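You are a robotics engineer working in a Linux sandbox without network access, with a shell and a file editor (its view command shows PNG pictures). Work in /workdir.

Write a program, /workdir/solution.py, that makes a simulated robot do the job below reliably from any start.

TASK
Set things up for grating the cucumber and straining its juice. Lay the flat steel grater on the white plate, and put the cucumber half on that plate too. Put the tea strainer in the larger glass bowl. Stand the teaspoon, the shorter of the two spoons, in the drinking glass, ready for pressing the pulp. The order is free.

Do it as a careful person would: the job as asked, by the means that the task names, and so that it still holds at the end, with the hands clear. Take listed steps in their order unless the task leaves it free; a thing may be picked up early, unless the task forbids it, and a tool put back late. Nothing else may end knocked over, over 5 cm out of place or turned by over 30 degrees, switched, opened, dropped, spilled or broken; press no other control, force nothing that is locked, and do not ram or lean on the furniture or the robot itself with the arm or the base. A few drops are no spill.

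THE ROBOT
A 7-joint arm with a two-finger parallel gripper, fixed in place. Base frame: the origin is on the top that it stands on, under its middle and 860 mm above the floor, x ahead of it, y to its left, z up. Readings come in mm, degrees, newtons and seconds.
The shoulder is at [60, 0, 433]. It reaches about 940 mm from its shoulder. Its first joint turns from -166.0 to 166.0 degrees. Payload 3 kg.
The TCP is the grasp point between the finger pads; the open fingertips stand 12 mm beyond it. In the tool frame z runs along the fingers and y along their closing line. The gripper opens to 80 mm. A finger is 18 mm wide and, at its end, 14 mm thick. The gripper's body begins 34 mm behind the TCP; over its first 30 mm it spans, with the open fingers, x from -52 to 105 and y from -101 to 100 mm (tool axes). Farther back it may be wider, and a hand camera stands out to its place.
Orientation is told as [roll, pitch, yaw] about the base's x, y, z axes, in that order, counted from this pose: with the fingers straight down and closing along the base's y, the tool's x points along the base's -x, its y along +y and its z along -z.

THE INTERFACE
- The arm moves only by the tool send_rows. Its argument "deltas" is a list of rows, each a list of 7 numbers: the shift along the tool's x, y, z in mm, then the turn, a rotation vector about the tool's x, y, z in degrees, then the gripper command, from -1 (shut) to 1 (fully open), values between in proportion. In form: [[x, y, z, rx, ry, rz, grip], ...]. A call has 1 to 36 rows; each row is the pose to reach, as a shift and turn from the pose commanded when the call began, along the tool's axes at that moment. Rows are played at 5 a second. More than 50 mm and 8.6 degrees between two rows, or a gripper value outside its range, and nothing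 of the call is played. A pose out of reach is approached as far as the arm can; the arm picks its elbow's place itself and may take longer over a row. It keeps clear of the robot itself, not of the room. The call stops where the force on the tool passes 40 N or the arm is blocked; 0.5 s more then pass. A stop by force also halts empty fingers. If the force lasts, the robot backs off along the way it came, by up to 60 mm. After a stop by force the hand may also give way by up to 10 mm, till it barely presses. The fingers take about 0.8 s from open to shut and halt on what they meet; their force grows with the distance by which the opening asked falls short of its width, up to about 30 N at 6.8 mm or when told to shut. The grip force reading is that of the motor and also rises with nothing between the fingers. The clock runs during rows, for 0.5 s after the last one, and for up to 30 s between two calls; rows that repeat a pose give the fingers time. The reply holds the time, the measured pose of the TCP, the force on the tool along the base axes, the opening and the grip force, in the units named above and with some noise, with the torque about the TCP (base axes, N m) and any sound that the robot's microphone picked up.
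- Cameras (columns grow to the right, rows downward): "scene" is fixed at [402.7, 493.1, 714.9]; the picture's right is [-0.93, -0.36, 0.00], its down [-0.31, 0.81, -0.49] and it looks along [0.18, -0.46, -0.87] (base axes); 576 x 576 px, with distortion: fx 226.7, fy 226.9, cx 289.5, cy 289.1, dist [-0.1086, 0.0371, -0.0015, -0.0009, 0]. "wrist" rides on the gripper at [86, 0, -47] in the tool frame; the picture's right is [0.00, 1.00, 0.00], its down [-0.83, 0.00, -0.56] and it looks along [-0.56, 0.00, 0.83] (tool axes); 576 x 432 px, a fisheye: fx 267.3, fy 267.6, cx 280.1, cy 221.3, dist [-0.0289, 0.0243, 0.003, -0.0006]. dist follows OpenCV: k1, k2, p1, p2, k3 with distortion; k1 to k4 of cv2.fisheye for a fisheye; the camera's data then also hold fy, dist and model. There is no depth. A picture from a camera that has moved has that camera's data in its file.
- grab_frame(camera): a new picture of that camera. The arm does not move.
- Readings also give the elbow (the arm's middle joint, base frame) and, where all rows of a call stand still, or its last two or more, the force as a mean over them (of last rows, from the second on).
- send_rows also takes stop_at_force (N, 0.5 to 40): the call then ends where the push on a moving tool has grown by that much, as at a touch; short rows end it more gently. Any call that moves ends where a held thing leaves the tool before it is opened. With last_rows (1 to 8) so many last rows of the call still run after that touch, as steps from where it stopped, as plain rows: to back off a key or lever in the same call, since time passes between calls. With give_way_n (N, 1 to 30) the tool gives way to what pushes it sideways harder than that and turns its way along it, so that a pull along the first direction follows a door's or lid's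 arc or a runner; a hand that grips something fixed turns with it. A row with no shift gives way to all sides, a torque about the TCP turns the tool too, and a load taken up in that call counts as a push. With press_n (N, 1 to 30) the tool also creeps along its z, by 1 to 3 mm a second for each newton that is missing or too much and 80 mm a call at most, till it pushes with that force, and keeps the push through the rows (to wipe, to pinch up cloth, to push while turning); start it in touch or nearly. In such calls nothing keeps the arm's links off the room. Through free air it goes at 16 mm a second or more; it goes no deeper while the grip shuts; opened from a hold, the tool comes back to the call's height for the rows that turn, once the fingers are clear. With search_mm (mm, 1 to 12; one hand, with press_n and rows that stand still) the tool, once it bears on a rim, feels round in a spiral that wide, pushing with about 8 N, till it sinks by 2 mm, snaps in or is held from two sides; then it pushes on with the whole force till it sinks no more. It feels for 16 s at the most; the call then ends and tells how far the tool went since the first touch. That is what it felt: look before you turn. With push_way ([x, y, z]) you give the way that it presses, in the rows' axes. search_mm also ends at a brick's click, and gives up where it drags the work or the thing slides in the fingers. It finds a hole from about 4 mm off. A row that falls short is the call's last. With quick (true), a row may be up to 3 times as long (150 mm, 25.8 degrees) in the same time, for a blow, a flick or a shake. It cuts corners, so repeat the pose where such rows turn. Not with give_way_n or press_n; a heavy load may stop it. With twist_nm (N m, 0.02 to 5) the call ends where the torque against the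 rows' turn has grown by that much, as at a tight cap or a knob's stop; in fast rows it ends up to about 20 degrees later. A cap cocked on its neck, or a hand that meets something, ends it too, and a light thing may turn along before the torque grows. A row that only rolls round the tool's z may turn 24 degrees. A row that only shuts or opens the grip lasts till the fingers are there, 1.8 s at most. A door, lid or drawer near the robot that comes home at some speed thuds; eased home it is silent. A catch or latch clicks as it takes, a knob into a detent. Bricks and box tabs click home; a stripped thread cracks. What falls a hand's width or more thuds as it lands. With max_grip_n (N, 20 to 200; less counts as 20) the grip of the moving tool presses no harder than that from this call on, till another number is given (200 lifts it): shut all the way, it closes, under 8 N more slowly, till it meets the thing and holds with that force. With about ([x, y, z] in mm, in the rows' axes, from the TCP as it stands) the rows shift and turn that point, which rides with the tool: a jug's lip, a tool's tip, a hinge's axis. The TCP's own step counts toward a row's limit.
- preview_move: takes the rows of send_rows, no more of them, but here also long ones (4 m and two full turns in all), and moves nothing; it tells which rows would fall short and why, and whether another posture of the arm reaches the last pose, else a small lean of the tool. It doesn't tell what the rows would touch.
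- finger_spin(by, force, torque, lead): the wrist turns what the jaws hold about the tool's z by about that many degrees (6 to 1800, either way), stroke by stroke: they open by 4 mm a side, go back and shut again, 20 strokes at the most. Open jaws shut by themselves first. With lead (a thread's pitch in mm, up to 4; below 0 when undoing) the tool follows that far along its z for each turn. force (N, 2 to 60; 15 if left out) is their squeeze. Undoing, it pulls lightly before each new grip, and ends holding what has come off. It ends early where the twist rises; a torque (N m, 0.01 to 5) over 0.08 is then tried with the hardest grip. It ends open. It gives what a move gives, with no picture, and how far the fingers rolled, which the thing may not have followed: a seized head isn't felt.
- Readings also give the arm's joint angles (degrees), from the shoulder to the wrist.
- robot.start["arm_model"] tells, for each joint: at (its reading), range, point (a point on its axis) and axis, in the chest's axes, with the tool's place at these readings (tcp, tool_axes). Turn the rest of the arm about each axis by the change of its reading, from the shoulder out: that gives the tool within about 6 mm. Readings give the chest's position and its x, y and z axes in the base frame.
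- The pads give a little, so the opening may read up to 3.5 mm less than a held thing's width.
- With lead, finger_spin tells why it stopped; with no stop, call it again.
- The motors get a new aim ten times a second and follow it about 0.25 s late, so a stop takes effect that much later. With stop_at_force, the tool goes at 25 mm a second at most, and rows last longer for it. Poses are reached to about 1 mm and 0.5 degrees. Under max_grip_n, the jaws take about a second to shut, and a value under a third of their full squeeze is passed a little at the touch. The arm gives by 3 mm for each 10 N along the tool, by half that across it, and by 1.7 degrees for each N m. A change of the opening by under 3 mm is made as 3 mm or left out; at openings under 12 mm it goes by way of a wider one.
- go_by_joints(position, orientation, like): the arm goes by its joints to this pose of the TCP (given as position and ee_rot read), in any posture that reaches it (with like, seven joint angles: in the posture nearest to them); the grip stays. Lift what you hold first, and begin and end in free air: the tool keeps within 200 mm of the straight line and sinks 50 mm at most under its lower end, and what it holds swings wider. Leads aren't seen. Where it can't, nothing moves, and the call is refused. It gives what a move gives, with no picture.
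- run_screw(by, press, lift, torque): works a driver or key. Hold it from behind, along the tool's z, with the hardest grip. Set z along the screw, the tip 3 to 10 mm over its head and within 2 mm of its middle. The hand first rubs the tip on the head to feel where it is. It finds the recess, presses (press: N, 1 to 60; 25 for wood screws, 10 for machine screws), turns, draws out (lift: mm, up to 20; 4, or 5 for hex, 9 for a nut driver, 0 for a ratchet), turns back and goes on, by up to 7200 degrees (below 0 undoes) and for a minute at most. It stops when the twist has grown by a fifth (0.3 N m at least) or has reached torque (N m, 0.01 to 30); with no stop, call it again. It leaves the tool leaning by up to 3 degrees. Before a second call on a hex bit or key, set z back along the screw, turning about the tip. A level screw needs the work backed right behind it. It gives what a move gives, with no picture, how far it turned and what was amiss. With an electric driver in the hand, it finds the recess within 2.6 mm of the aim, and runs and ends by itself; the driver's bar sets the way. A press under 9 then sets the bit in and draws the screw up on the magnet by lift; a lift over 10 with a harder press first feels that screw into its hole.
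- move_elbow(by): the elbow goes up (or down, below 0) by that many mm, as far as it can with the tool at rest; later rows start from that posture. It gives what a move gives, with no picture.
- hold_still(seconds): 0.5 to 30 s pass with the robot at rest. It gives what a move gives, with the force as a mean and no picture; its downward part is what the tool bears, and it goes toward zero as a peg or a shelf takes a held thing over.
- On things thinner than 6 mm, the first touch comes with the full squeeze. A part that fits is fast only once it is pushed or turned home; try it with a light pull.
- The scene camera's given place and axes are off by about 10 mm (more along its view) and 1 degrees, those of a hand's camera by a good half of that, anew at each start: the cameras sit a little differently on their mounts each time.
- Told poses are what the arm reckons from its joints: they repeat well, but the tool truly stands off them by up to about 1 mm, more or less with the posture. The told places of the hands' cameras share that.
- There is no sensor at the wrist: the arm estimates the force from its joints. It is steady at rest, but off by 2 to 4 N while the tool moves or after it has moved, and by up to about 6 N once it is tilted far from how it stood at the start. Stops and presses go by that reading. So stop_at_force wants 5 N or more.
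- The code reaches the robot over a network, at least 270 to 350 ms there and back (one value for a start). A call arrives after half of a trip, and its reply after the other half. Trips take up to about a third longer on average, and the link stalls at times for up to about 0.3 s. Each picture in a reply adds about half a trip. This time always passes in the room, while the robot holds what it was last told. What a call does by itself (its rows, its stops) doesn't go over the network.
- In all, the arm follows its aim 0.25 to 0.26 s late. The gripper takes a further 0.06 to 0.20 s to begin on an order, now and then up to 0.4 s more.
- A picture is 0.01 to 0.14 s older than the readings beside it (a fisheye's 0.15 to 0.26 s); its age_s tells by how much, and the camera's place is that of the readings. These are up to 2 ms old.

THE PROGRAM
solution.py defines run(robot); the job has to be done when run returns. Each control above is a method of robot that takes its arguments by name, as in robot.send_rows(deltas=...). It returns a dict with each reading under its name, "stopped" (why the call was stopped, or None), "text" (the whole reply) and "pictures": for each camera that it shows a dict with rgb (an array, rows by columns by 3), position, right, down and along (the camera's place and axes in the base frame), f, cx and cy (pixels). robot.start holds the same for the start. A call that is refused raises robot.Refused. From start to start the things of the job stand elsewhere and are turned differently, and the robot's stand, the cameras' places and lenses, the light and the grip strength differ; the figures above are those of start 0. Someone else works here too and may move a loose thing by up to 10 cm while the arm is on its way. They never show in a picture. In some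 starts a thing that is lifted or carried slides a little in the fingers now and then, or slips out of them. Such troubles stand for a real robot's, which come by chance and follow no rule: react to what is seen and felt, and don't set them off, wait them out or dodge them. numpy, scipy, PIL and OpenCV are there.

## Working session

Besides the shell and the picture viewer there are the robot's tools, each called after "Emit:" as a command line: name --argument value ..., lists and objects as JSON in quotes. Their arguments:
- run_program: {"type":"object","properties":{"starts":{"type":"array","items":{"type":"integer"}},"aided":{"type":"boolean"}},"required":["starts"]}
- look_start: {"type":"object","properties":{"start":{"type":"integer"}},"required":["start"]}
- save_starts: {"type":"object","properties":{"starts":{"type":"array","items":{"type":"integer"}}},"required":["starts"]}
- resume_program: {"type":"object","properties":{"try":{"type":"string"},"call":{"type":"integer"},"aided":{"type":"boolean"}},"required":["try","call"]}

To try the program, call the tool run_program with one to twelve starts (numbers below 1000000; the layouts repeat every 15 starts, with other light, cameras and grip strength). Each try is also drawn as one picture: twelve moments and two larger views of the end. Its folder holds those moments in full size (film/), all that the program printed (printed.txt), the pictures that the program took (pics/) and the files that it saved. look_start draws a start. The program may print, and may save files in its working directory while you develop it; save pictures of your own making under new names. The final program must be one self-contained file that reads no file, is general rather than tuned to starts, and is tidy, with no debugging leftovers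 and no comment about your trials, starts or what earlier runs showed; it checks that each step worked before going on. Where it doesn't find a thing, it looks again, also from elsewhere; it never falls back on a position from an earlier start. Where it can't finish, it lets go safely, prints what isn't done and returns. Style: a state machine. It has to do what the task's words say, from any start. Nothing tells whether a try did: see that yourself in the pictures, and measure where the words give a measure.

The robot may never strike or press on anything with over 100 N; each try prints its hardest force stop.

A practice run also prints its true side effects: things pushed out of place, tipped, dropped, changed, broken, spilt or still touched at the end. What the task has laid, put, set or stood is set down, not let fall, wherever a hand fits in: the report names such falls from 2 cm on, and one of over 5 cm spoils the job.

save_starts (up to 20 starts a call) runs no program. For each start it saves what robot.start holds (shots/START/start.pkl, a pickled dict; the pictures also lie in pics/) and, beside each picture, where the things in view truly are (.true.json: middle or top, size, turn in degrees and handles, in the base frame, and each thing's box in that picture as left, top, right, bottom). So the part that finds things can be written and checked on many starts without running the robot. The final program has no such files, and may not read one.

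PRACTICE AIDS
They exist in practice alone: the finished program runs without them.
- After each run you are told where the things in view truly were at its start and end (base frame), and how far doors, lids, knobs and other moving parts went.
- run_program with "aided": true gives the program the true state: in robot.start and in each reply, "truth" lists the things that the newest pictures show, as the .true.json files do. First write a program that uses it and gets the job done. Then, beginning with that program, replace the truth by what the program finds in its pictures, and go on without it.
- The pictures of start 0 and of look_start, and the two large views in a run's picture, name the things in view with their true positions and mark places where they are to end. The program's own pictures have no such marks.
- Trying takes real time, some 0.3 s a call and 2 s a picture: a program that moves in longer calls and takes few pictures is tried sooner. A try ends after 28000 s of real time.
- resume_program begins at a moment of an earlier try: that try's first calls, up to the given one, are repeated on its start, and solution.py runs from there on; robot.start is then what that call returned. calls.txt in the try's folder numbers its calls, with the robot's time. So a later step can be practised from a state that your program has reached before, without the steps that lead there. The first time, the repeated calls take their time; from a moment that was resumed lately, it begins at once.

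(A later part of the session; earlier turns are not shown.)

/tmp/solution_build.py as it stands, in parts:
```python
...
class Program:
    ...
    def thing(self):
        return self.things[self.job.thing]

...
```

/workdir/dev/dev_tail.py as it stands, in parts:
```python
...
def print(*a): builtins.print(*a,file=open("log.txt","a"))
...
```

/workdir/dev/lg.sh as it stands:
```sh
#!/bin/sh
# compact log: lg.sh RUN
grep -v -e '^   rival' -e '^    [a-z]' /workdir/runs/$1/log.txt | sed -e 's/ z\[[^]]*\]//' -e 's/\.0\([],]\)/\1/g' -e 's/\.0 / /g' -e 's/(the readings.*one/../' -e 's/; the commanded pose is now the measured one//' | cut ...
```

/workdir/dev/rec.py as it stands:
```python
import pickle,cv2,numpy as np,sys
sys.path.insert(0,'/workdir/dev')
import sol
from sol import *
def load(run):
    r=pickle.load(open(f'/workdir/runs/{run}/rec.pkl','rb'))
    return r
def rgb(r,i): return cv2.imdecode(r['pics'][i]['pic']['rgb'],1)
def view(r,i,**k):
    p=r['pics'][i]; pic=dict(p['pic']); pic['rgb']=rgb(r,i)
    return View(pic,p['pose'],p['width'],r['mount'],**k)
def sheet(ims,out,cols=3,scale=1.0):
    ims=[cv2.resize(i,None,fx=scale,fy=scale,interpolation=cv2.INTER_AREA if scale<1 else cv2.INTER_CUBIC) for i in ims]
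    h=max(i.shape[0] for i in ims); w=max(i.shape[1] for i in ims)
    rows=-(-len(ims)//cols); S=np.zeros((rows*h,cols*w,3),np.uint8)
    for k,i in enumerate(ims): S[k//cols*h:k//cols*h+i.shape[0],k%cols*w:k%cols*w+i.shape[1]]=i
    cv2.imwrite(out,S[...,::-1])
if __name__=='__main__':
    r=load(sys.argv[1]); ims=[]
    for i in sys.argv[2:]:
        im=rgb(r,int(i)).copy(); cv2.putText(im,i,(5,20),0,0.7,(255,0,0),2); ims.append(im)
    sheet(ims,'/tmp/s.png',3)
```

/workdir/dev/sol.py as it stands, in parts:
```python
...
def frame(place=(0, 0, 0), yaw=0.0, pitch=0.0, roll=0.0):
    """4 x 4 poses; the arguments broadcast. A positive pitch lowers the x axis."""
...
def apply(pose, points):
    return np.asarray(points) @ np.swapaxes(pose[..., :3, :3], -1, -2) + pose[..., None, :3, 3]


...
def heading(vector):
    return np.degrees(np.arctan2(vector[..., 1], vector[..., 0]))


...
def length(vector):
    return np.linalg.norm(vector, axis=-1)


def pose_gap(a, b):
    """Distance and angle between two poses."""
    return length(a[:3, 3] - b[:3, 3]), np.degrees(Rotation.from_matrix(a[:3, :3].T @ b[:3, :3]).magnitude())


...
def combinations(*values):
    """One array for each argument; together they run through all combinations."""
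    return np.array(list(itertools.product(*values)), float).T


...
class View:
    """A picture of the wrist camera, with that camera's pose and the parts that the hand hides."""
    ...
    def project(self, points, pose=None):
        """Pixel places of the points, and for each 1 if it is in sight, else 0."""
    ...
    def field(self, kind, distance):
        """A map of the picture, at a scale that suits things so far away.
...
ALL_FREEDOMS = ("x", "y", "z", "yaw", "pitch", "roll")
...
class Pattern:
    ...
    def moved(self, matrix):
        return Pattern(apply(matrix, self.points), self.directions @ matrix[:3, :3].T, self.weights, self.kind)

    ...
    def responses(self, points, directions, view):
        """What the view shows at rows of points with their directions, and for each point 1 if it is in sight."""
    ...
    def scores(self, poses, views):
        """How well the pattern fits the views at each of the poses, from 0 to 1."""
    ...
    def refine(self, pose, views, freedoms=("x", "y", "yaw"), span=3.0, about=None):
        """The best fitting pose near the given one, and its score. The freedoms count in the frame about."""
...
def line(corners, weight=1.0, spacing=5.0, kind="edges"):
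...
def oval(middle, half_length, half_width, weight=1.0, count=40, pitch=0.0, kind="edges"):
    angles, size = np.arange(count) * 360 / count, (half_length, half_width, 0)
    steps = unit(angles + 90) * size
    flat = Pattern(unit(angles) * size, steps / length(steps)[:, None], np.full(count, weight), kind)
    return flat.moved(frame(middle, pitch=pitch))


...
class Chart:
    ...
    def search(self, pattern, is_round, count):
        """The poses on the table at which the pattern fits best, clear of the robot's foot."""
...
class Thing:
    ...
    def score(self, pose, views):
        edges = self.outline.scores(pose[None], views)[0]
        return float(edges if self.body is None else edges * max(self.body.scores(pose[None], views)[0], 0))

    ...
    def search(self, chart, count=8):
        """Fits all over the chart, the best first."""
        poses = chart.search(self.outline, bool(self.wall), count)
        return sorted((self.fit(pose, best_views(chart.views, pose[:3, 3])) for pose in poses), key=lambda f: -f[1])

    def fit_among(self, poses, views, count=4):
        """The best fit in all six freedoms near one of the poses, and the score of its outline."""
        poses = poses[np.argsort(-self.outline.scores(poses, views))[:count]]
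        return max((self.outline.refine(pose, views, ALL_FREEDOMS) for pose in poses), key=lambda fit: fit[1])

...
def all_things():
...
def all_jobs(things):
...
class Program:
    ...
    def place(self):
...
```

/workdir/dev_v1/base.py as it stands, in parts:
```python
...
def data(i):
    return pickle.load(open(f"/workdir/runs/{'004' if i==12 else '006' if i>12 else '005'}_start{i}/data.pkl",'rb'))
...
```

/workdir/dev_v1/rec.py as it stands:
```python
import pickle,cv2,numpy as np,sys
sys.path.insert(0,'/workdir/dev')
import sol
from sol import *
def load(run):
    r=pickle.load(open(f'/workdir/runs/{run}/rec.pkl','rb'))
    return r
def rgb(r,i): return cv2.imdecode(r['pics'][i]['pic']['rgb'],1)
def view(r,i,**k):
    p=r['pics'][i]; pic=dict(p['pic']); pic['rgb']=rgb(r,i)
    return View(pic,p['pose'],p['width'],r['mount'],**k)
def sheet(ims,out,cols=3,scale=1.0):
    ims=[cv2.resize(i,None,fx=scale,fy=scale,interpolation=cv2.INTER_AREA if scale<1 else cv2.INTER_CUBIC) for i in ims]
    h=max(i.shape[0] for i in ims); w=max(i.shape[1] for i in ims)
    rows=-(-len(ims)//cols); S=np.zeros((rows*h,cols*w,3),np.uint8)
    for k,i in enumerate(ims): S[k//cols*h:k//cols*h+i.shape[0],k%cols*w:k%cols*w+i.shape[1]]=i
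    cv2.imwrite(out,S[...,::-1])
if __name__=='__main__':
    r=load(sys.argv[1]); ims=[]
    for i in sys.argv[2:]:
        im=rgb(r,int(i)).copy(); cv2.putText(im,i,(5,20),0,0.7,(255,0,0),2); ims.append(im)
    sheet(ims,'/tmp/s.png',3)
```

```bash
cd /workdir && cp -r dev dev_v3 && ls runs | tail -20 && ls runs/011_start17 && for s in 16 17 18 20 23; do echo "--- $s"; grep -n -e '!!' -e 'moved' -e 'slipped' runs/011_start$s/log.txt | cut -c1-230; done
```

```text
007_start0
008_start0
009_start4
010_start0
010_start1
010_start10
010_start12
010_start2
010_start3
010_start4
010_start5
010_start6
010_start7
010_start8
010_start9
011_start16
011_start17
011_start18
011_start20
011_start23
calls.txt
film
film.png
log.txt
pics
printed.txt
rec.pkl
solution.py
--- 16
24:   (truth: grater moved [863.0, 36.0, 2.0] -> [765.0, 19.0, 2.0] tilt 0 tcp [819.8, 49.4, 98.2] )
27:GRASP: the grater has moved
50:   !! send_rows call 83 stopped in row 7: the force on the tool changed by as much as was asked; the commanded pose now lies on the row's line, as far along as the tool got [416.9, 353.9, 26.9] w 64.1
95:   !! send_rows call 144 stopped in row 6: the held thing left the tool; the commanded pose is now the measured one [403.3, -61.4, 81.9] w 0.0
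96:GRASP: the tea strainer has slipped out
128:   (truth: tea strainer moved [181.0, 426.0, 63.0] -> [182.0, 428.0, 57.0] tilt 33 tcp [178.9, 418.9, 64.9] )
178:   (truth: teaspoon moved [598.0, 204.0, 16.0] -> [596.0, 202.0, 7.0] tilt 5 tcp [570.1, 187.0, 25.7] )
209:   (truth: teaspoon moved [606.0, 398.0, 76.0] -> [601.0, 398.0, 67.0] tilt 54 tcp [603.8, 398.3, 94.5] )
--- 17
28:   !! send_rows call 58 stopped in row 4: the held thing left the tool; the commanded pose is now the measured one [467.9, -428.0, 52.3] w 0.0
29:GRASP: the grater has slipped out
47:   !! go_by_joints call 81 the held thing left the tool; the commanded pose is now the measured one [406.4, -269.8, 105.4] w 16.1
48:CARRY: the grater has slipped out
75:   (truth: grater moved [355.0, -280.0, 20.0] -> [354.0, -281.0, 30.0] tilt 11 tcp [284.7, -396.4, 59.4] )
77:   (truth: grater moved [354.0, -282.0, 32.0] -> [352.0, -286.0, 30.0] tilt 12 tcp [284.7, -396.6, 21.3] )
79:   (truth: grater moved [352.0, -286.0, 30.0] -> [353.0, -285.0, 21.0] tilt 6 tcp [284.5, -396.4, 20.8] )
87:   (truth: grater moved [353.0, -285.0, 21.0] -> [352.0, -284.0, 27.0] tilt 30 tcp [330.8, -240.3, 97.3] )
88:   !! send_rows call 188 stopped in row 7: the force on the tool changed by as much as was asked; the commanded pose now lies on the row's line, as far along as the tool got [331.1, -240.2, 31.1] w 38.1
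91:   (truth: grater moved [352.0, -284.0, 27.0] -> [354.0, -291.0, 24.0] tilt 19 tcp [331.1, -240.2, 31.1] )
92:   (truth: cucumber half moved [337.0, -240.0, 30.0] -> [335.0, -235.0, 26.0] tilt 18 tcp [331.1, -240.2, 31.1] )
93:   (truth: cucumber half moved [335.0, -235.0, 26.0] -> [334.0, -230.0, 25.0] tilt 18 tcp [331.2, -240.2, 30.9] )
140:   !! send_rows call 253 stopped in row 10: the force on the tool changed by as much as was asked; the commanded pose now lies on the row's line, as far along as the tool got [334.2, 144.4, 62.0] w 17.1
172:   (truth: teaspoon moved [572.0, -142.0, 71.0] -> [568.0, -142.0, 67.0] tilt 53 tcp [550.9, -142.5, 117.5] )
--- 18
26:   !! send_rows call 54 stopped in row 5: the force on the tool changed by as much as was asked; the commanded pose now lies on the row's line, as far along as the tool got [824.2, -99.2, 14.6] w 79.9
52:GRASP: the cucumber half has moved
105:   (truth: tea strainer moved [203.0, 459.0, 62.0] -> [200.0, 459.0, 57.0] tilt 33 tcp [194.7, 460.4, 65.8] )
135:   (truth: teaspoon moved [717.0, 403.0, 74.0] -> [714.0, 402.0, 67.0] tilt 53 tcp [725.5, 408.2, 113.9] )
--- 20
36:   !! send_rows call 73 stopped in row 4: the held thing left the tool; the commanded pose is now the measured one [192.9, -497.7, 64.6] w 45.3
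41:CARRY: the grater has slipped out
97:   (truth: tea strainer moved [0.0, -200.0, 24.0] -> [-11.0, -276.0, 24.0] tilt 3 tcp [65.3, -226.3, 121.7] )
100:GRASP: the tea strainer has moved
133:   (truth: tea strainer moved [518.0, -251.0, 66.0] -> [517.0, -249.0, 56.0] tilt 33 tcp [524.3, -258.5, 68.6] )
154:   !! go_by_joints call 293 the held thing left the tool; the commanded pose is now the measured one [389.5, -505.2, 158.4] w 0.0
155:SIGHT: the teaspoon has slipped out
170:   !! send_rows call 316 stopped in row 1: the force on the tool passed its limit at 40 N (the readings are from after the stop); the commanded pose is now the measured one [416.9, -391.6, 12.5] w 19.8
200:   (truth: teaspoon moved [410.0, -528.0, 77.0] -> [408.0, -522.0, 67.0] tilt 132 tcp [396.8, -499.5, 123.9] )
--- 23
27:   !! send_rows call 54 stopped in row 1: the force on the tool passed its limit at 40 N (the readings are from after the stop); the commanded pose is now the measured one [819.1, -121.7, 12.3] w 37.0
29:GRASP: the grater has slipped out
129:   !! send_rows call 179 stopped in row 5: the force on the tool changed by as much as was asked; the commanded pose now lies on the row's line, as far along as the tool got [867.5, 195.9, 14.9] w 24.2
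144:   (truth: teaspoon moved [605.0, 60.0, 13.0] -> [605.0, 61.0, 7.0] tilt 0 tcp [588.6, 60.1, 21.4] )
171:   (truth: teaspoon moved [815.0, 449.0, 81.0] -> [819.0, 450.0, 67.0] tilt 54 tcp [808.7, 448.4, 121.4] )
```

```bash
cd /workdir && dev/lg.sh 011_start16 | tail -75; cat runs/011_start17/printed.txt | tail -30
```

```text
== GRASP teaspoon call 196 t 394 real 354 MB 300
   track teaspoon [734.6, 235.1, 0] 108.2 score 0.46 true [734, 236, 7] yaw 108 tilt 0 err 1.1 pic 71
   down off [0.2, 0.2, 1.3] F [-2.4, 0.2, 3.3] w 24.5 gf 0.4 None
   shut off [0.5, 0.1, 1.3] F [-2.6, 0, 3.4] w 7 gf 35 None
   hold w 7 score 0.24 [0, 0, 4] fit [737.9, 223.9, 92.8] 107.4 tilt 4 true [738, 225, 90] yaw 107 tilt 0 err 1.1 pic 72
== CARRY teaspoon call 205 t 411 real 365 MB 300
   share 0.12 2.26 [20.7, 59.2, 6.7, 63.6, 37.1, 93.4, -134.2]
== SIGHT teaspoon call 205 t 411 real 365 MB 300
   hold w 7 score 0.26 [10, 0, 18] fit [581.2, 334, 172.3] 129.9 tilt 30.3 true [583, 325, 156] yaw 139 tilt 26 err 9.2 pic 73
   find drinking glass [618, 391.8, 0] 0 score 0.9 true [616, 393, 46] yaw -129 tilt 0 err 2.4 pic 73
== CARRY teaspoon call 208 t 416 real 370 MB 300
   share 0 3.07 [24.7, 49.8, -2.8, 85.8, 71, 80.6, -135.4]
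   refused 2 [26.7, 49.9, 0.7, 80.2, 4.3, 76, 70] [24.7, 49.8, -2.8, 85.8, 71, 80.6, -135.4] [613.3, 301.7, 165.1] [604, 415.3, 221.5]
   hold w 7 score 0.39 [0, 6, 6] fit [611.1, 404.2, 177.2] -59.9 tilt 55 true [602, 418, 182] yaw -63 tilt 84 err 16.5 pic 74
CARRY: the teaspoon has slid in the fingers
== RECOVER teaspoon call 212 t 424 real 380 MB 300
== CARRY teaspoon call 212 t 424 real 380 MB 300
CARRY: no way to set the teaspoon down
== RECOVER teaspoon call 212 t 424 real 380 MB 300
== SIGHT teaspoon call 212 t 424 real 380 MB 300
   hold w 7 score 0.43 [-6, 6, 10] fit [588.7, 359.9, 183.1] -26.6 tilt 40.3 true [580, 356, 170] yaw -49 tilt 33 err 9.5 pic 75
   find drinking glass [618.5, 392.9, 0] 0 score 0.81 true [616, 393, 46] yaw -129 tilt 0 err 2.5 pic 75
== CARRY teaspoon call 215 t 430 real 387 MB 300
CARRY: no way to set the teaspoon down
== RECOVER teaspoon call 215 t 430 real 387 MB 300
== SIGHT teaspoon call 215 t 430 real 387 MB 300
   hold w 7 score 0.4 [0, 0, 0] fit [589, 361.3, 182.4] -26.6 tilt 40.5 true [580, 357, 170] yaw -49 tilt 33 err 10 pic 76
   find drinking glass [618, 392.2, 0] 0 score 0.76 true [616, 393, 46] yaw -129 tilt 0 err 2.2 pic 76
== CARRY teaspoon call 217 t 432 real 390 MB 300
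CARRY: no way to set the teaspoon down
== RECOVER teaspoon call 217 t 432 real 390 MB 300
== CARRY teaspoon call 217 t 432 real 390 MB 300
   share 0 3.14 [20.6, 42.2, 0.4, 106.8, -4.6, 53.7, -185.4]
   hold w 7 score 0.46 [0, 0, 0] fit [600.8, 204.7, 82.3] 29.9 tilt 0.3 true [592, 200, 70] yaw 29 tilt 39 err 10 pic 77
== PLACE teaspoon call 220 t 438 real 394 MB 300
   down off [0.1, -0.1, 0.7] F [-1.8, 0.3, 2.1] w 7.4 gf 35.3 None
   hold w 7.4 score 0.19 [-22, 3, 8] fit [582.7, 194.8, 19.3] 29.8 tilt 8.1 true [598, 204, 16] yaw 30 tilt 11 err 17.9 pic 78
   (truth: teaspoon moved [598, 204, 16] -> [596, 202, 7] tilt 5 tcp [570.1, 187, 25.7] )
== CHOOSE teaspoon call 225 t 450 real 404 MB 300
== LOCATE teaspoon call 225 t 450 real 404 MB 300
   find drinking glass [617.3, 391.5, 0] 0 score 0.87 true [616, 393, 46] yaw -129 tilt 0 err 2 pic 80
   find teaspoon [596.1, 201.8, 0] 29.4 score 0.74 true [596, 202, 7] yaw 30 tilt 5 err 0.2 pic 82
== APPROACH teaspoon call 235 t 466 real 419 MB 300
   plan 3.1 parking False [-17, 0, 8.1] 7 0 a15 b-0 cam+ [12.9, 36.8, 4.4, 132.5, -11.3, -3.9, -182]
   track teaspoon [596.1, 201, 0] 29.7 score 0.63 true [596, 202, 7] yaw 30 tilt 5 err 1 pic 83
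== GRASP teaspoon call 237 t 472 real 426 MB 300
   track teaspoon [596.3, 201.2, 0] 29.5 score 0.48 true [596, 202, 7] yaw 30 tilt 5 err 0.9 pic 84
   down off [0.1, 0.2, 1.2] F [-1.3, -0.6, 4.7] w 23.8 gf 0 None
   shut off [0.1, 0.4, 1.2] F [-1.3, -2.2, 4.6] w 6.3 gf 35.2 None
   hold w 6.3 score 0.56 [2, 0, 0] fit [587.3, 196.4, 91.7] 29.7 tilt 0 true [586, 197, 91] yaw 30 tilt 5 err 1.4 pic 85
== CARRY teaspoon call 246 t 488 real 437 MB 300
   share 0.43 2.94 [26.5, 56.6, -0.7, 68.1, 37.3, 86.3, -137.4]
   hold w 6.3 score 0.32 [0, 3, -4] fit [603.5, 399.8, 174.8] -29.8 tilt 64.9 true [605, 400, 178] yaw -29 tilt 62 err 1.5 pic 86
   track drinking glass [616.7, 392.1, 0] 0 score 0.59 true [616, 393, 46] yaw -129 tilt 0 err 1.2 pic 86
CARRY: the teaspoon has slid in the fingers
== RECOVER teaspoon call 249 t 493 real 443 MB 300
== CARRY teaspoon call 249 t 493 real 443 MB 300
   share 0.52 1.99 [27.8, 54.1, -1.3, 71.4, 35.4, 82.5, -137.1]
   hold w 6.3 score 0.33 [0, 0, 0] fit [605.5, 398.6, 176.7] -29.9 tilt 61.1 true [607, 399, 180] yaw -29 tilt 59 err 1.6 pic 87
   track drinking glass [616.1, 391.1, 0] 0 score 0.56 true [616, 393, 46] yaw -129 tilt 0 err 1.9 pic 87
== PLACE teaspoon call 251 t 495 real 445 MB 300
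   hold w 6.3 score 0.3 [-4, 0, 6] fit [604.4, 398.1, 135.8] -29.9 tilt 55.1 true [606, 398, 135] yaw -29 tilt 59 err 1.6 pic 88
   down off [-0, -0.1, 0] F [-1.5, 0.8, 1.7] w 6.3 gf 35 None
   hold w 6.3 score 0.29 [-2, 0, 6] fit [605.1, 397.3, 74.3] -29.9 tilt 55.1 true [606, 398, 76] yaw -29 tilt 59 err 1.1 pic 89
   (truth: teaspoon moved [606, 398, 76] -> [601, 398, 67] tilt 54 tcp [603.8, 398.3, 94.5] )
== CHECK teaspoon call 258 t 511 real 455 MB 300
   find drinking glass [614.3, 391.9, 0] 0 score 0.8 true [613, 393, 46] yaw -125 tilt 0 err 1.7 pic 91
   placed teaspoon score 0.26 met True [601.2, 396.5, 72.2] -15.4 tilt 97.7 true [601, 398, 67] yaw -26 tilt 54 err 1.5 pic 91
== CHOOSE teaspoon call 265 t 521 real 461 MB 300
== REVIEW teaspoon call 265 t 521 real 461 MB 300
== FINISH teaspoon call 265 t 521 real 461 MB 300
Done: lay the grater on the plate
Done: put the cucumber half on the plate
Done: put the tea strainer in the larger bowl
Done: stand the teaspoon in the glass
```

```bash
cd /workdir/dev && cat > t17.py <<'EOF'
# spoon in glass: crop of check views with the outline at best fit
from rec import *
import re
TH=all_things(); JB={j.thing.name:j for j in all_jobs(TH)}
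ims=[]
for run in sys.argv[1:]:
  r=load(run)
  for e in r['rec']:
    if e['what']!='check' or e['name']!='teaspoon': continue
    t=[t for t in r['pics'][e['pic']]['truth'] if t['name']=='teaspoon'][0]
    print(run,t, e['target'][:3,3])
    for k in (1,0):
      v=view(r,e['pic']-k); c=v.project(e['target'][None,:3,3]+[0,0,75])[0][0]
      x,y=int(c.real),int(c.imag); im=np.pad(v.rgb,((200,200),(200,200),(0,0)))[y+200-150:y+200+150,x+200-150:x+200+150]
      ims.append(im.copy())
sheet(ims,'/tmp/s.png',4,1.3)
EOF
python t17.py 011_start16 011_start17 011_start18 011_start20 011_start23
```

```text
011_start16 {'name': 'teaspoon', 'centre': [601.0, 398.0, 67.0], 'size': [140.0, 29.0, 14.0], 'yaw': -26.0, 'tilt': 54, 'foot_top_z': [6.0, 128.0], 'handles': [[590.0, 403.0, 83.0]]} [614.25488281 391.91033936   0.        ]
011_start17 {'name': 'teaspoon', 'centre': [568.0, -142.0, 67.0], 'size': [140.0, 29.0, 14.0], 'yaw': 0.0, 'tilt': 53, 'foot_top_z': [7.0, 128.0], 'handles': [[556.0, -143.0, 83.0]]} [ 579.68304443 -142.88523865    0.        ]
011_start18 {'name': 'teaspoon', 'centre': [714.0, 402.0, 67.0], 'size': [140.0, 29.0, 14.0], 'yaw': -151.0, 'tilt': 53, 'foot_top_z': [7.0, 128.0], 'handles': [[725.0, 408.0, 83.0]]} [702.30450439 395.43867493   0.        ]
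011_start20 {'name': 'teaspoon', 'centre': [408.0, -522.0, 67.0], 'size': [140.0, 29.0, 14.0], 'yaw': -63.0, 'tilt': 132, 'foot_top_z': [9.0, 124.0], 'handles': [[402.0, -511.0, 81.0]]} [ 418.4317627  -532.05627441    0.        ]
011_start23 {'name': 'teaspoon', 'centre': [819.0, 450.0, 67.0], 'size': [140.0, 29.0, 14.0], 'yaw': -85.0, 'tilt': 54, 'foot_top_z': [6.0, 129.0], 'handles': [[818.0, 461.0, 83.0]]} [820.28395081 436.16407776   0.        ]
```

View /tmp/s.png

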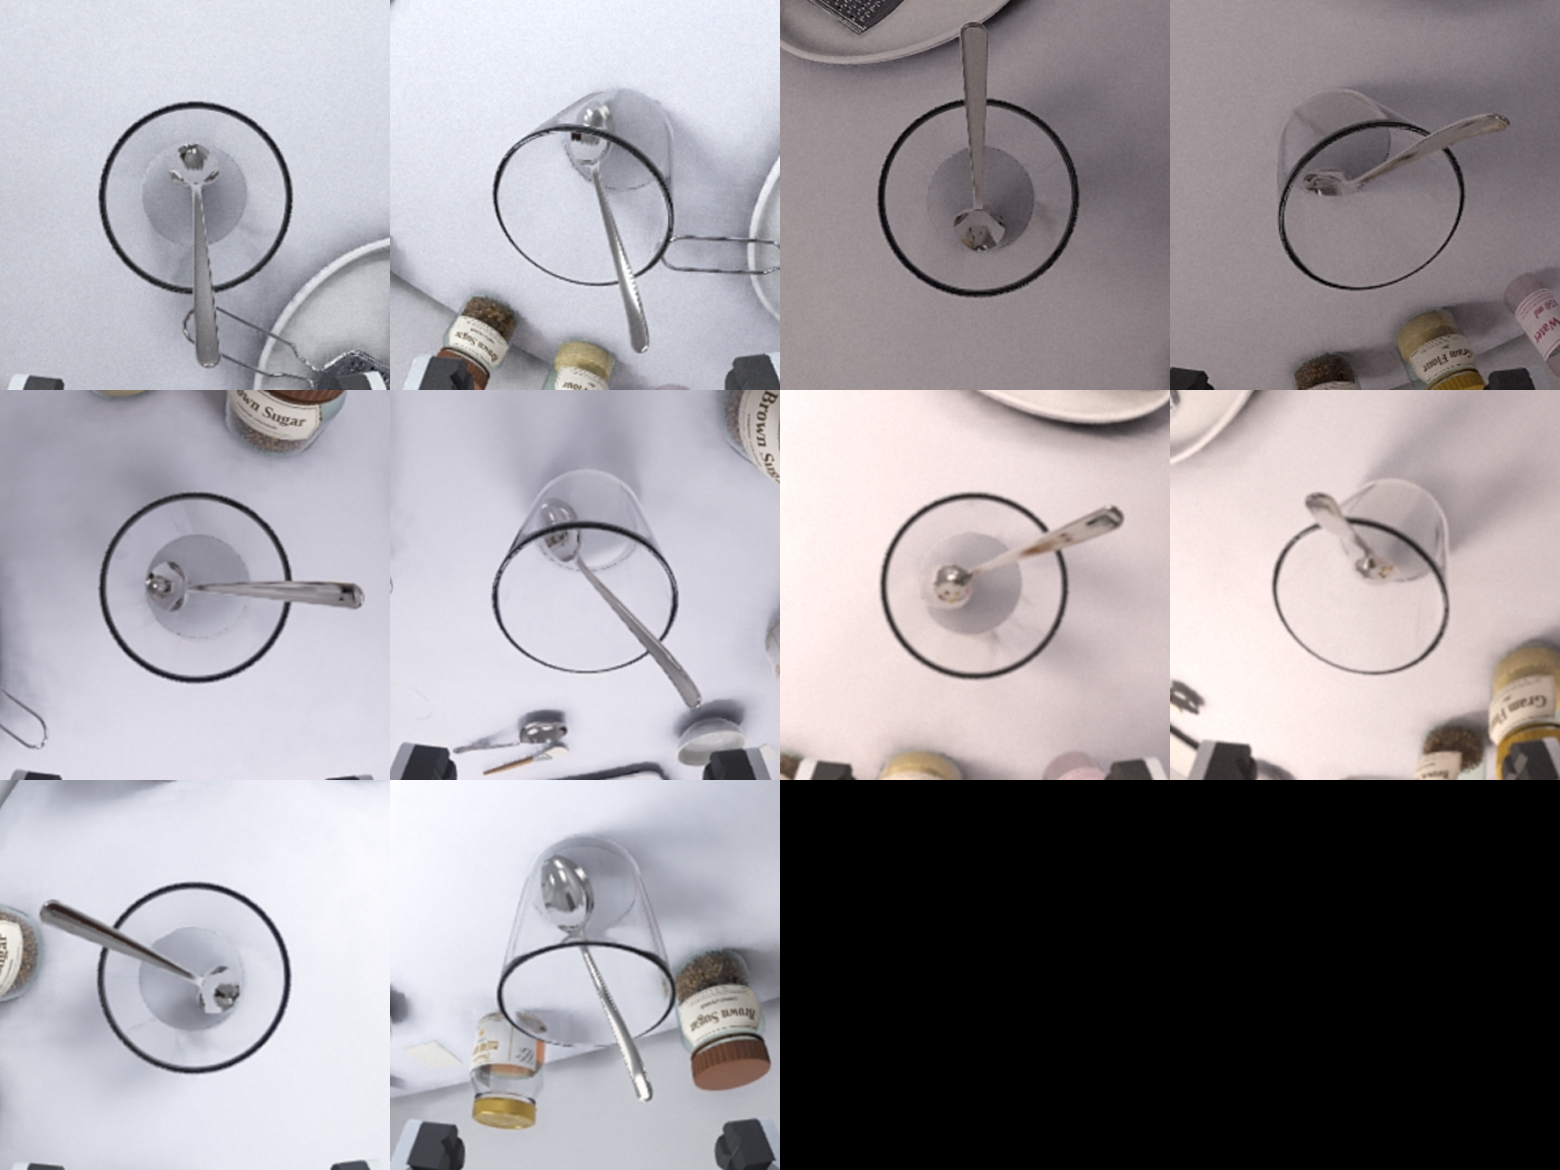

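```bash
cd /workdir/dev && cat > t18.py <<'EOF'
from rec import *
import re,time
TH=all_things(); th=TH['teaspoon']
way,out,flip=combinations(range(0,360,3),(11,14,17),(0,1))
C=frame(yaw=way)@frame(np.c_[-out,0*out,0*out+67],0,54-6*flip,180*flip)@frame((0,0,-7))
for run in sys.argv[1:]:
  r=load(run); log=open(f'/workdir/runs/{run}/log.txt').read()
  for e in r['rec']:
    if e['what']!='check' or e['name']!='teaspoon': continue
    t=[t for t in r['pics'][e['pic']]['truth'] if t['name']=='teaspoon'][0]
    vs=[view(r,e['pic']-k) for k in range(2)]; t0=time.time()
    P,s=th.fit_among(e['target']@C,vs); b=th.body.scores(P[None],vs)[0]
    m=re.search(r'find drinking glass \[([-\d.]+), ([-\d.]+).*pic (\d+)',log); i=int(m.group(3)); T0=frame((float(m.group(1)),float(m.group(2)),0))
    v0=[view(r,i-k) for k in range(2)]
    P0,s0=th.fit_among(T0@C,v0); b0=th.body.scores(P0[None],v0)[0]
    print(run,'true %.2f body %.2f | empty %.2f body %.2f'%(s,b,s0,b0),apply(P,[[0,0,7]]).round(1),heading(P[:2,0]).round(),np.degrees(np.arccos(P[2,2])).round(),t['centre'],t['yaw'],t['tilt'],round(time.time()-t0,1))
EOF
python t18.py 011_start16 011_start17 011_start18 011_start20 011_start23
```

```text
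011_start16 true 0.38 body 0.49 | empty 0.30 body 0.13 [[600.9 397.6  67.2]] -27.0 52.0 [601.0, 398.0, 67.0] -26.0 54 1.1
011_start17 true 0.41 body 0.24 | empty 0.20 body -0.00 [[ 567. -143.   67.]] -1.0 53.0 [568.0, -142.0, 67.0] 0.0 53 1.0
011_start18 true 0.48 body 0.34 | empty 0.18 body -0.03 [[715.2 402.2  68.8]] -152.0 52.0 [714.0, 402.0, 67.0] -151.0 53 1.1
011_start20 true 0.31 body 0.50 | empty 0.29 body -0.08 [[ 408.7 -521.9   67.7]] -62.0 132.0 [408.0, -522.0, 67.0] -63.0 132 1.2
011_start23 true 0.45 body 0.49 | empty 0.33 body 0.15 [[818.2 449.3  67.2]] -85.0 53.0 [819.0, 450.0, 67.0] -85.0 54 1.1
```

```bash
cd /workdir/dev && cat > t18.py <<'EOF'
from rec import *
import re,time
TH=all_things(); th=TH['teaspoon']
way,out,flip=combinations(range(0,360,3),(11,14,17),(0,1))
C=frame(yaw=way)@frame(np.c_[-out,0*out,0*out+67],0,54-6*flip,180*flip)@frame((0,0,-7))
ims=[]
for run in sys.argv[1:]:
  r=load(run); log=open(f'/workdir/runs/{run}/log.txt').read()
  for e in r['rec']:
    if e['what']!='check' or e['name']!='teaspoon': continue
    vs=[view(r,e['pic']-k) for k in range(2)]; t0=time.time()
    P,s=th.fit_among(e['target']@C,vs)
    pl=th.outline.moved(P)
    for v in vs:
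      resp,seen=th.outline.responses(pl.points[None].astype(np.float32),pl.directions[None].astype(np.float32),v)
      sp=v.project(pl.points)[0]; c=sp.mean(); x,y=int(c.real),int(c.imag)
      F=abs(v.field('edges',length(pl.points.mean(0)-v.place)))
      for im in (v.rgb,np.repeat(np.clip(F*200,0,255).astype(np.uint8)[...,None],3,2)):
        im=np.pad(im,((200,200),(200,200),(0,0)))[y+200-95:y+200+95,x+200-95:x+200+95]; im=cv2.resize(im,None,fx=2,fy=2,interpolation=cv2.INTER_CUBIC)
        for q,a in zip(sp,resp[0]): cv2.circle(im,(int((q.real-x+95.25)*2),int((q.imag-y+95.25)*2)),2,(0,255,0) if a>0.4 else (255,0,0),-1)
        ims.append(im)
sheet(ims,'/tmp/s.png',4,1)
EOF
python t18.py 011_start16 011_start17 011_start20
```

```text
(no output)
```

View /tmp/s.png

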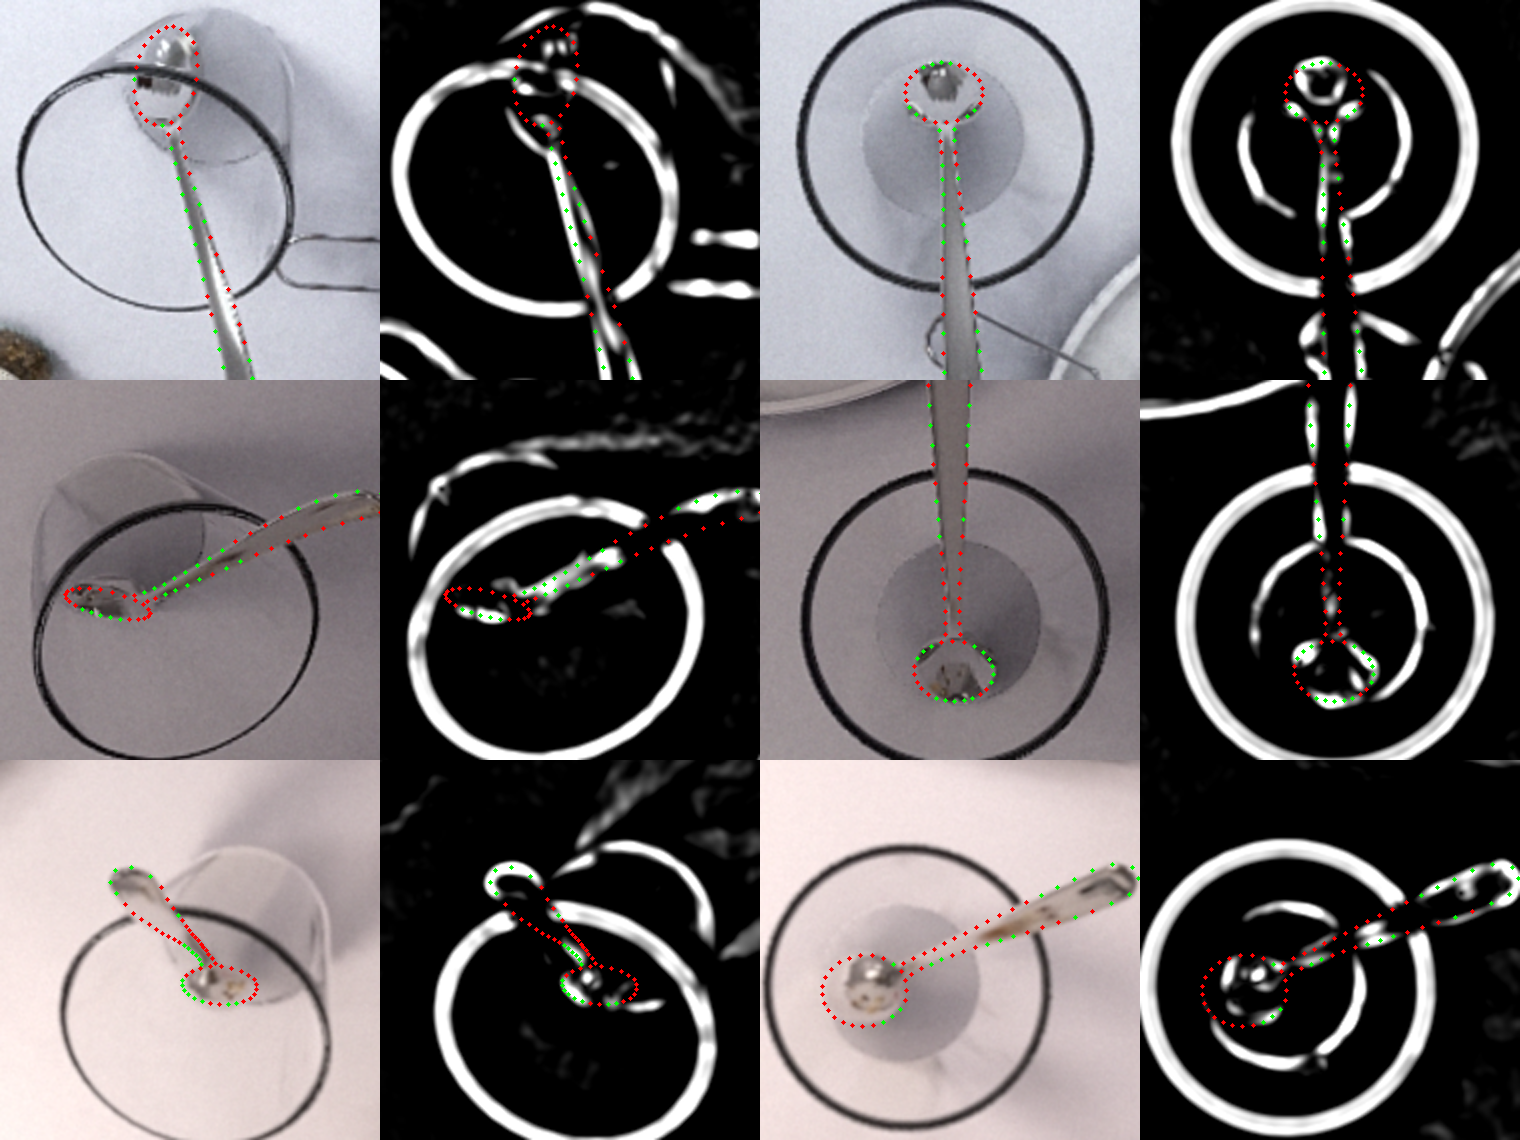

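```bash
cd /workdir/dev && cat > t18.py <<'EOF'
from rec import *
import re,time,base
TH=all_things(); th=TH['teaspoon']
way,out,flip=combinations(range(0,360,2),(11,13,15,17),(0,1))
C=frame(yaw=way)@frame(np.c_[-out,0*out,0*out+67],0,53-5*flip,180*flip)@frame((0,0,-7))
def test(T,vs):
    P=T@C; s=th.outline.scores(P,vs); b=np.maximum(th.body.scores(P,vs),0); k=(s*b).argmax(); k2=s.argmax()
    Q,q=th.outline.refine(P[k],vs,ALL_FREEDOMS,span=1.0)
    return 'edge %.2f (body %.2f) | prod %.3f e %.2f b %.2f | refined %.2f prod %.3f gap %s'%(s[k2],b[k2],(s*b)[k],s[k],b[k],q,th.score(Q,vs),np.round(pose_gap(Q,P[k])))
for run in sys.argv[1:]:
  r=load(run); log=open(f'/workdir/runs/{run}/log.txt').read()
  for e in r['rec']:
    if e['what']!='check' or e['name']!='teaspoon': continue
    print(run,'true ',test(e['target'],[view(r,e['pic']-k) for k in range(2)]))
    m=re.search(r'find drinking glass \[([-\d.]+), ([-\d.]+).*pic (\d+)',log); i=int(m.group(3)); T0=frame((float(m.group(1)),float(m.group(2)),0))
    print(run,'empty',test(T0,[view(r,i-k) for k in range(2)]))
MT=pickle.load(open('mt2.pkl','rb'))
for i in range(15):
    D=base.data(i); sh=[s for s in D['shots'] if s['tag']=='tumbler']
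    t=[t for t in sh[-1]['truth'] if t['name']=='tumbler'][0]
    print(i,len(sh),test(frame((*t['centre'][:2],0)),[View(s['pic'],s['pose'],s['width'],MT[i][0]) for s in sh]))
EOF
python t18.py 011_start16 011_start17 011_start18 011_start20 011_start23
```

```text
011_start16 true  edge 0.35 (body 0.44) | prod 0.167 e 0.30 b 0.55 | refined 0.38 prod 0.186 gap [2. 1.]
011_start16 empty edge 0.20 (body 0.20) | prod 0.040 e 0.20 b 0.21 | refined 0.25 prod 0.054 gap [2. 5.]
011_start17 true  edge 0.39 (body 0.24) | prod 0.096 e 0.39 b 0.24 | refined 0.41 prod 0.098 gap [0. 1.]
011_start17 empty edge 0.10 (body 0.00) | prod 0.002 e 0.05 b 0.04 | refined 0.17 prod 0.003 gap [5. 4.]
011_start18 true  edge 0.41 (body 0.34) | prod 0.144 e 0.35 b 0.42 | refined 0.45 prod 0.158 gap [4. 2.]
011_start18 empty edge 0.11 (body 0.00) | prod 0.007 e 0.08 b 0.10 | refined 0.13 prod 0.005 gap [2. 3.]
011_start20 true  edge 0.21 (body 0.40) | prod 0.084 e 0.21 b 0.40 | refined 0.27 prod 0.116 gap [3. 3.]
011_start20 empty edge 0.13 (body 0.00) | prod 0.000 e 0.11 b 0.00 | refined 0.20 prod 0.000 gap [4. 3.]
011_start23 true  edge 0.41 (body 0.47) | prod 0.204 e 0.38 b 0.53 | refined 0.41 prod 0.234 gap [1. 1.]
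011_start23 empty edge 0.21 (body 0.11) | prod 0.023 e 0.21 b 0.11 | refined 0.29 prod 0.063 gap [3. 3.]
0 2 edge 0.17 (body 0.20) | prod 0.034 e 0.17 b 0.20 | refined 0.23 prod 0.035 gap [2. 5.]
1 2 edge 0.09 (body 0.02) | prod 0.009 e 0.07 b 0.12 | refined 0.19 prod 0.025 gap [4. 5.]
2 2 edge 0.08 (body 0.00) | prod 0.004 e 0.03 b 0.11 | refined 0.17 prod 0.038 gap [4. 8.]
3 2 edge 0.08 (body 0.00) | prod -0.000 e -0.01 b 0.00 | refined 0.10 prod 0.000 gap [4. 6.]
4 2 edge 0.06 (body 0.00) | prod 0.000 e 0.02 b 0.00 | refined 0.13 prod 0.023 gap [4. 6.]
5 2 edge 0.07 (body 0.00) | prod 0.000 e 0.06 b 0.00 | refined 0.09 prod 0.000 gap [3. 6.]
6 2 edge 0.08 (body 0.00) | prod -0.000 e -0.09 b 0.00 | refined -0.07 prod -0.000 gap [4. 6.]
7 2 edge 0.07 (body 0.00) | prod 0.003 e 0.07 b 0.04 | refined 0.17 prod 0.004 gap [3. 5.]
8 2 edge 0.11 (body 0.12) | prod 0.014 e 0.11 b 0.12 | refined 0.17 prod 0.030 gap [4. 5.]
9 2 edge 0.11 (body 0.02) | prod 0.008 e 0.11 b 0.07 | refined 0.21 prod 0.031 gap [4. 6.]
10 2 edge 0.06 (body 0.00) | prod 0.001 e 0.05 b 0.03 | refined 0.14 prod 0.028 gap [5. 6.]
11 2 edge 0.07 (body 0.00) | prod 0.001 e 0.03 b 0.04 | refined 0.14 prod 0.015 gap [3. 5.]
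12 2 edge 0.13 (body 0.00) | prod 0.001 e 0.08 b 0.02 | refined 0.16 prod 0.035 gap [5. 6.]
13 2 edge 0.07 (body 0.00) | prod 0.002 e 0.02 b 0.12 | refined 0.08 prod 0.009 gap [4. 4.]
14 2 edge 0.14 (body 0.13) | prod 0.018 e 0.14 b 0.13 | refined 0.24 prod 0.038 gap [4. 6.]
```

```bash
cd /workdir/dev && python - <<'EOF'
import re
s=open('t18.py').read()
s=s[:s.index('def test')]+'''B=oval((47.5,0,11.5),18,11,1,12,kind='busy')+line([(25,0,12),(66,0,8)],kind='busy')
def test(T,vs):
    P=T@C; out=''
    for w in (vs,[min(vs,key=lambda v:length(v.place[:2]-T[:2,3]))]):
      s=th.outline.scores(P,w); b=np.maximum(th.body.scores(P,w),0); c=B.scores(P,w)
      out+=' e %.2f eb %.3f ec %.3f c %.2f |'%(s.max(),(s*b).max(),(s*c).max(),c.max())
    return out+str([length(v.place[:2]-T[:2,3]).round() for v in vs])
'''+s[s.index('for run in'):]
open('t18.py','w').write(s)
EOF
python t18.py 011_start16 011_start17 011_start18 011_start20 011_start23 | sed 's/np.float64//g'
```

```text
011_start16 true   e 0.35 eb 0.167 ec 0.325 c 0.97 | e 0.37 eb 0.201 ec 0.337 c 0.97 |[(91.0), (5.0)]
011_start16 empty  e 0.20 eb 0.040 ec 0.090 c 0.46 | e 0.09 eb 0.002 ec 0.010 c 0.12 |[(90.0), (3.0)]
011_start17 true   e 0.39 eb 0.096 ec 0.302 c 0.87 | e 0.41 eb 0.120 ec 0.298 c 0.84 |[(83.0), (6.0)]
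011_start17 empty  e 0.10 eb 0.002 ec 0.023 c 0.29 | e 0.11 eb 0.000 ec 0.012 c 0.12 |[(83.0), (5.0)]
011_start18 true   e 0.41 eb 0.144 ec 0.374 c 0.94 | e 0.42 eb 0.211 ec 0.364 c 0.94 |[(92.0), (2.0)]
011_start18 empty  e 0.11 eb 0.007 ec 0.039 c 0.43 | e 0.10 eb -0.000 ec 0.010 c 0.12 |[(90.0), (5.0)]
011_start20 true   e 0.21 eb 0.084 ec 0.155 c 0.98 | e 0.22 eb 0.083 ec 0.167 c 0.96 |[(91.0), (9.0)]
011_start20 empty  e 0.13 eb 0.000 ec 0.039 c 0.32 | e 0.10 eb -0.000 ec 0.011 c 0.15 |[(91.0), (8.0)]
011_start23 true   e 0.41 eb 0.204 ec 0.386 c 0.99 | e 0.48 eb 0.220 ec 0.444 c 0.98 |[(127.0), (5.0)]
011_start23 empty  e 0.21 eb 0.023 ec 0.120 c 0.59 | e 0.14 eb 0.016 ec 0.052 c 0.44 |[(88.0), (51.0)]
0 2  e 0.17 eb 0.034 ec 0.086 c 0.51 | e 0.11 eb 0.006 ec 0.012 c 0.12 |[(7.0), (101.0)]
1 2  e 0.09 eb 0.009 ec 0.042 c 0.47 | e 0.01 eb -0.000 ec 0.001 c 0.12 |[(3.0), (96.0)]
2 2  e 0.08 eb 0.004 ec 0.028 c 0.48 | e 0.09 eb -0.000 ec 0.015 c 0.18 |[(3.0), (98.0)]
3 2  e 0.08 eb -0.000 ec 0.046 c 0.57 | e 0.07 eb -0.000 ec 0.012 c 0.23 |[(2.0), (105.0)]
4 2  e 0.06 eb 0.000 ec 0.021 c 0.43 | e 0.06 eb -0.000 ec 0.007 c 0.22 |[(4.0), (95.0)]
5 2  e 0.07 eb -0.000 ec 0.025 c 0.43 | e 0.10 eb -0.000 ec 0.028 c 0.29 |[(5.0), (105.0)]
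6 2  e 0.08 eb -0.000 ec 0.027 c 0.38 | e 0.08 eb -0.000 ec 0.012 c 0.17 |[(9.0), (86.0)]
7 2  e 0.07 eb 0.003 ec 0.032 c 0.44 | e 0.08 eb 0.000 ec 0.014 c 0.26 |[(2.0), (100.0)]
8 2  e 0.11 eb 0.014 ec 0.061 c 0.55 | e 0.10 eb 0.010 ec 0.028 c 0.30 |[(6.0), (94.0)]
9 2  e 0.11 eb 0.008 ec 0.061 c 0.54 | e 0.08 eb -0.000 ec 0.019 c 0.24 |[(6.0), (89.0)]
10 2  e 0.06 eb 0.001 ec 0.019 c 0.39 | e 0.06 eb 0.003 ec 0.010 c 0.21 |[(7.0), (91.0)]
11 2  e 0.07 eb 0.001 ec 0.015 c 0.32 | e 0.09 eb -0.000 ec 0.010 c 0.16 |[(5.0), (93.0)]
12 2  e 0.13 eb 0.001 ec 0.050 c 0.42 | e 0.14 eb 0.011 ec 0.027 c 0.25 |[(4.0), (93.0)]
13 2  e 0.07 eb 0.002 ec 0.015 c 0.42 | e 0.09 eb -0.000 ec 0.020 c 0.25 |[(6.0), (96.0)]
14 2  e 0.14 eb 0.018 ec 0.055 c 0.42 | e 0.08 eb 0.000 ec 0.012 c 0.18 |[(9.0), (101.0)]
```

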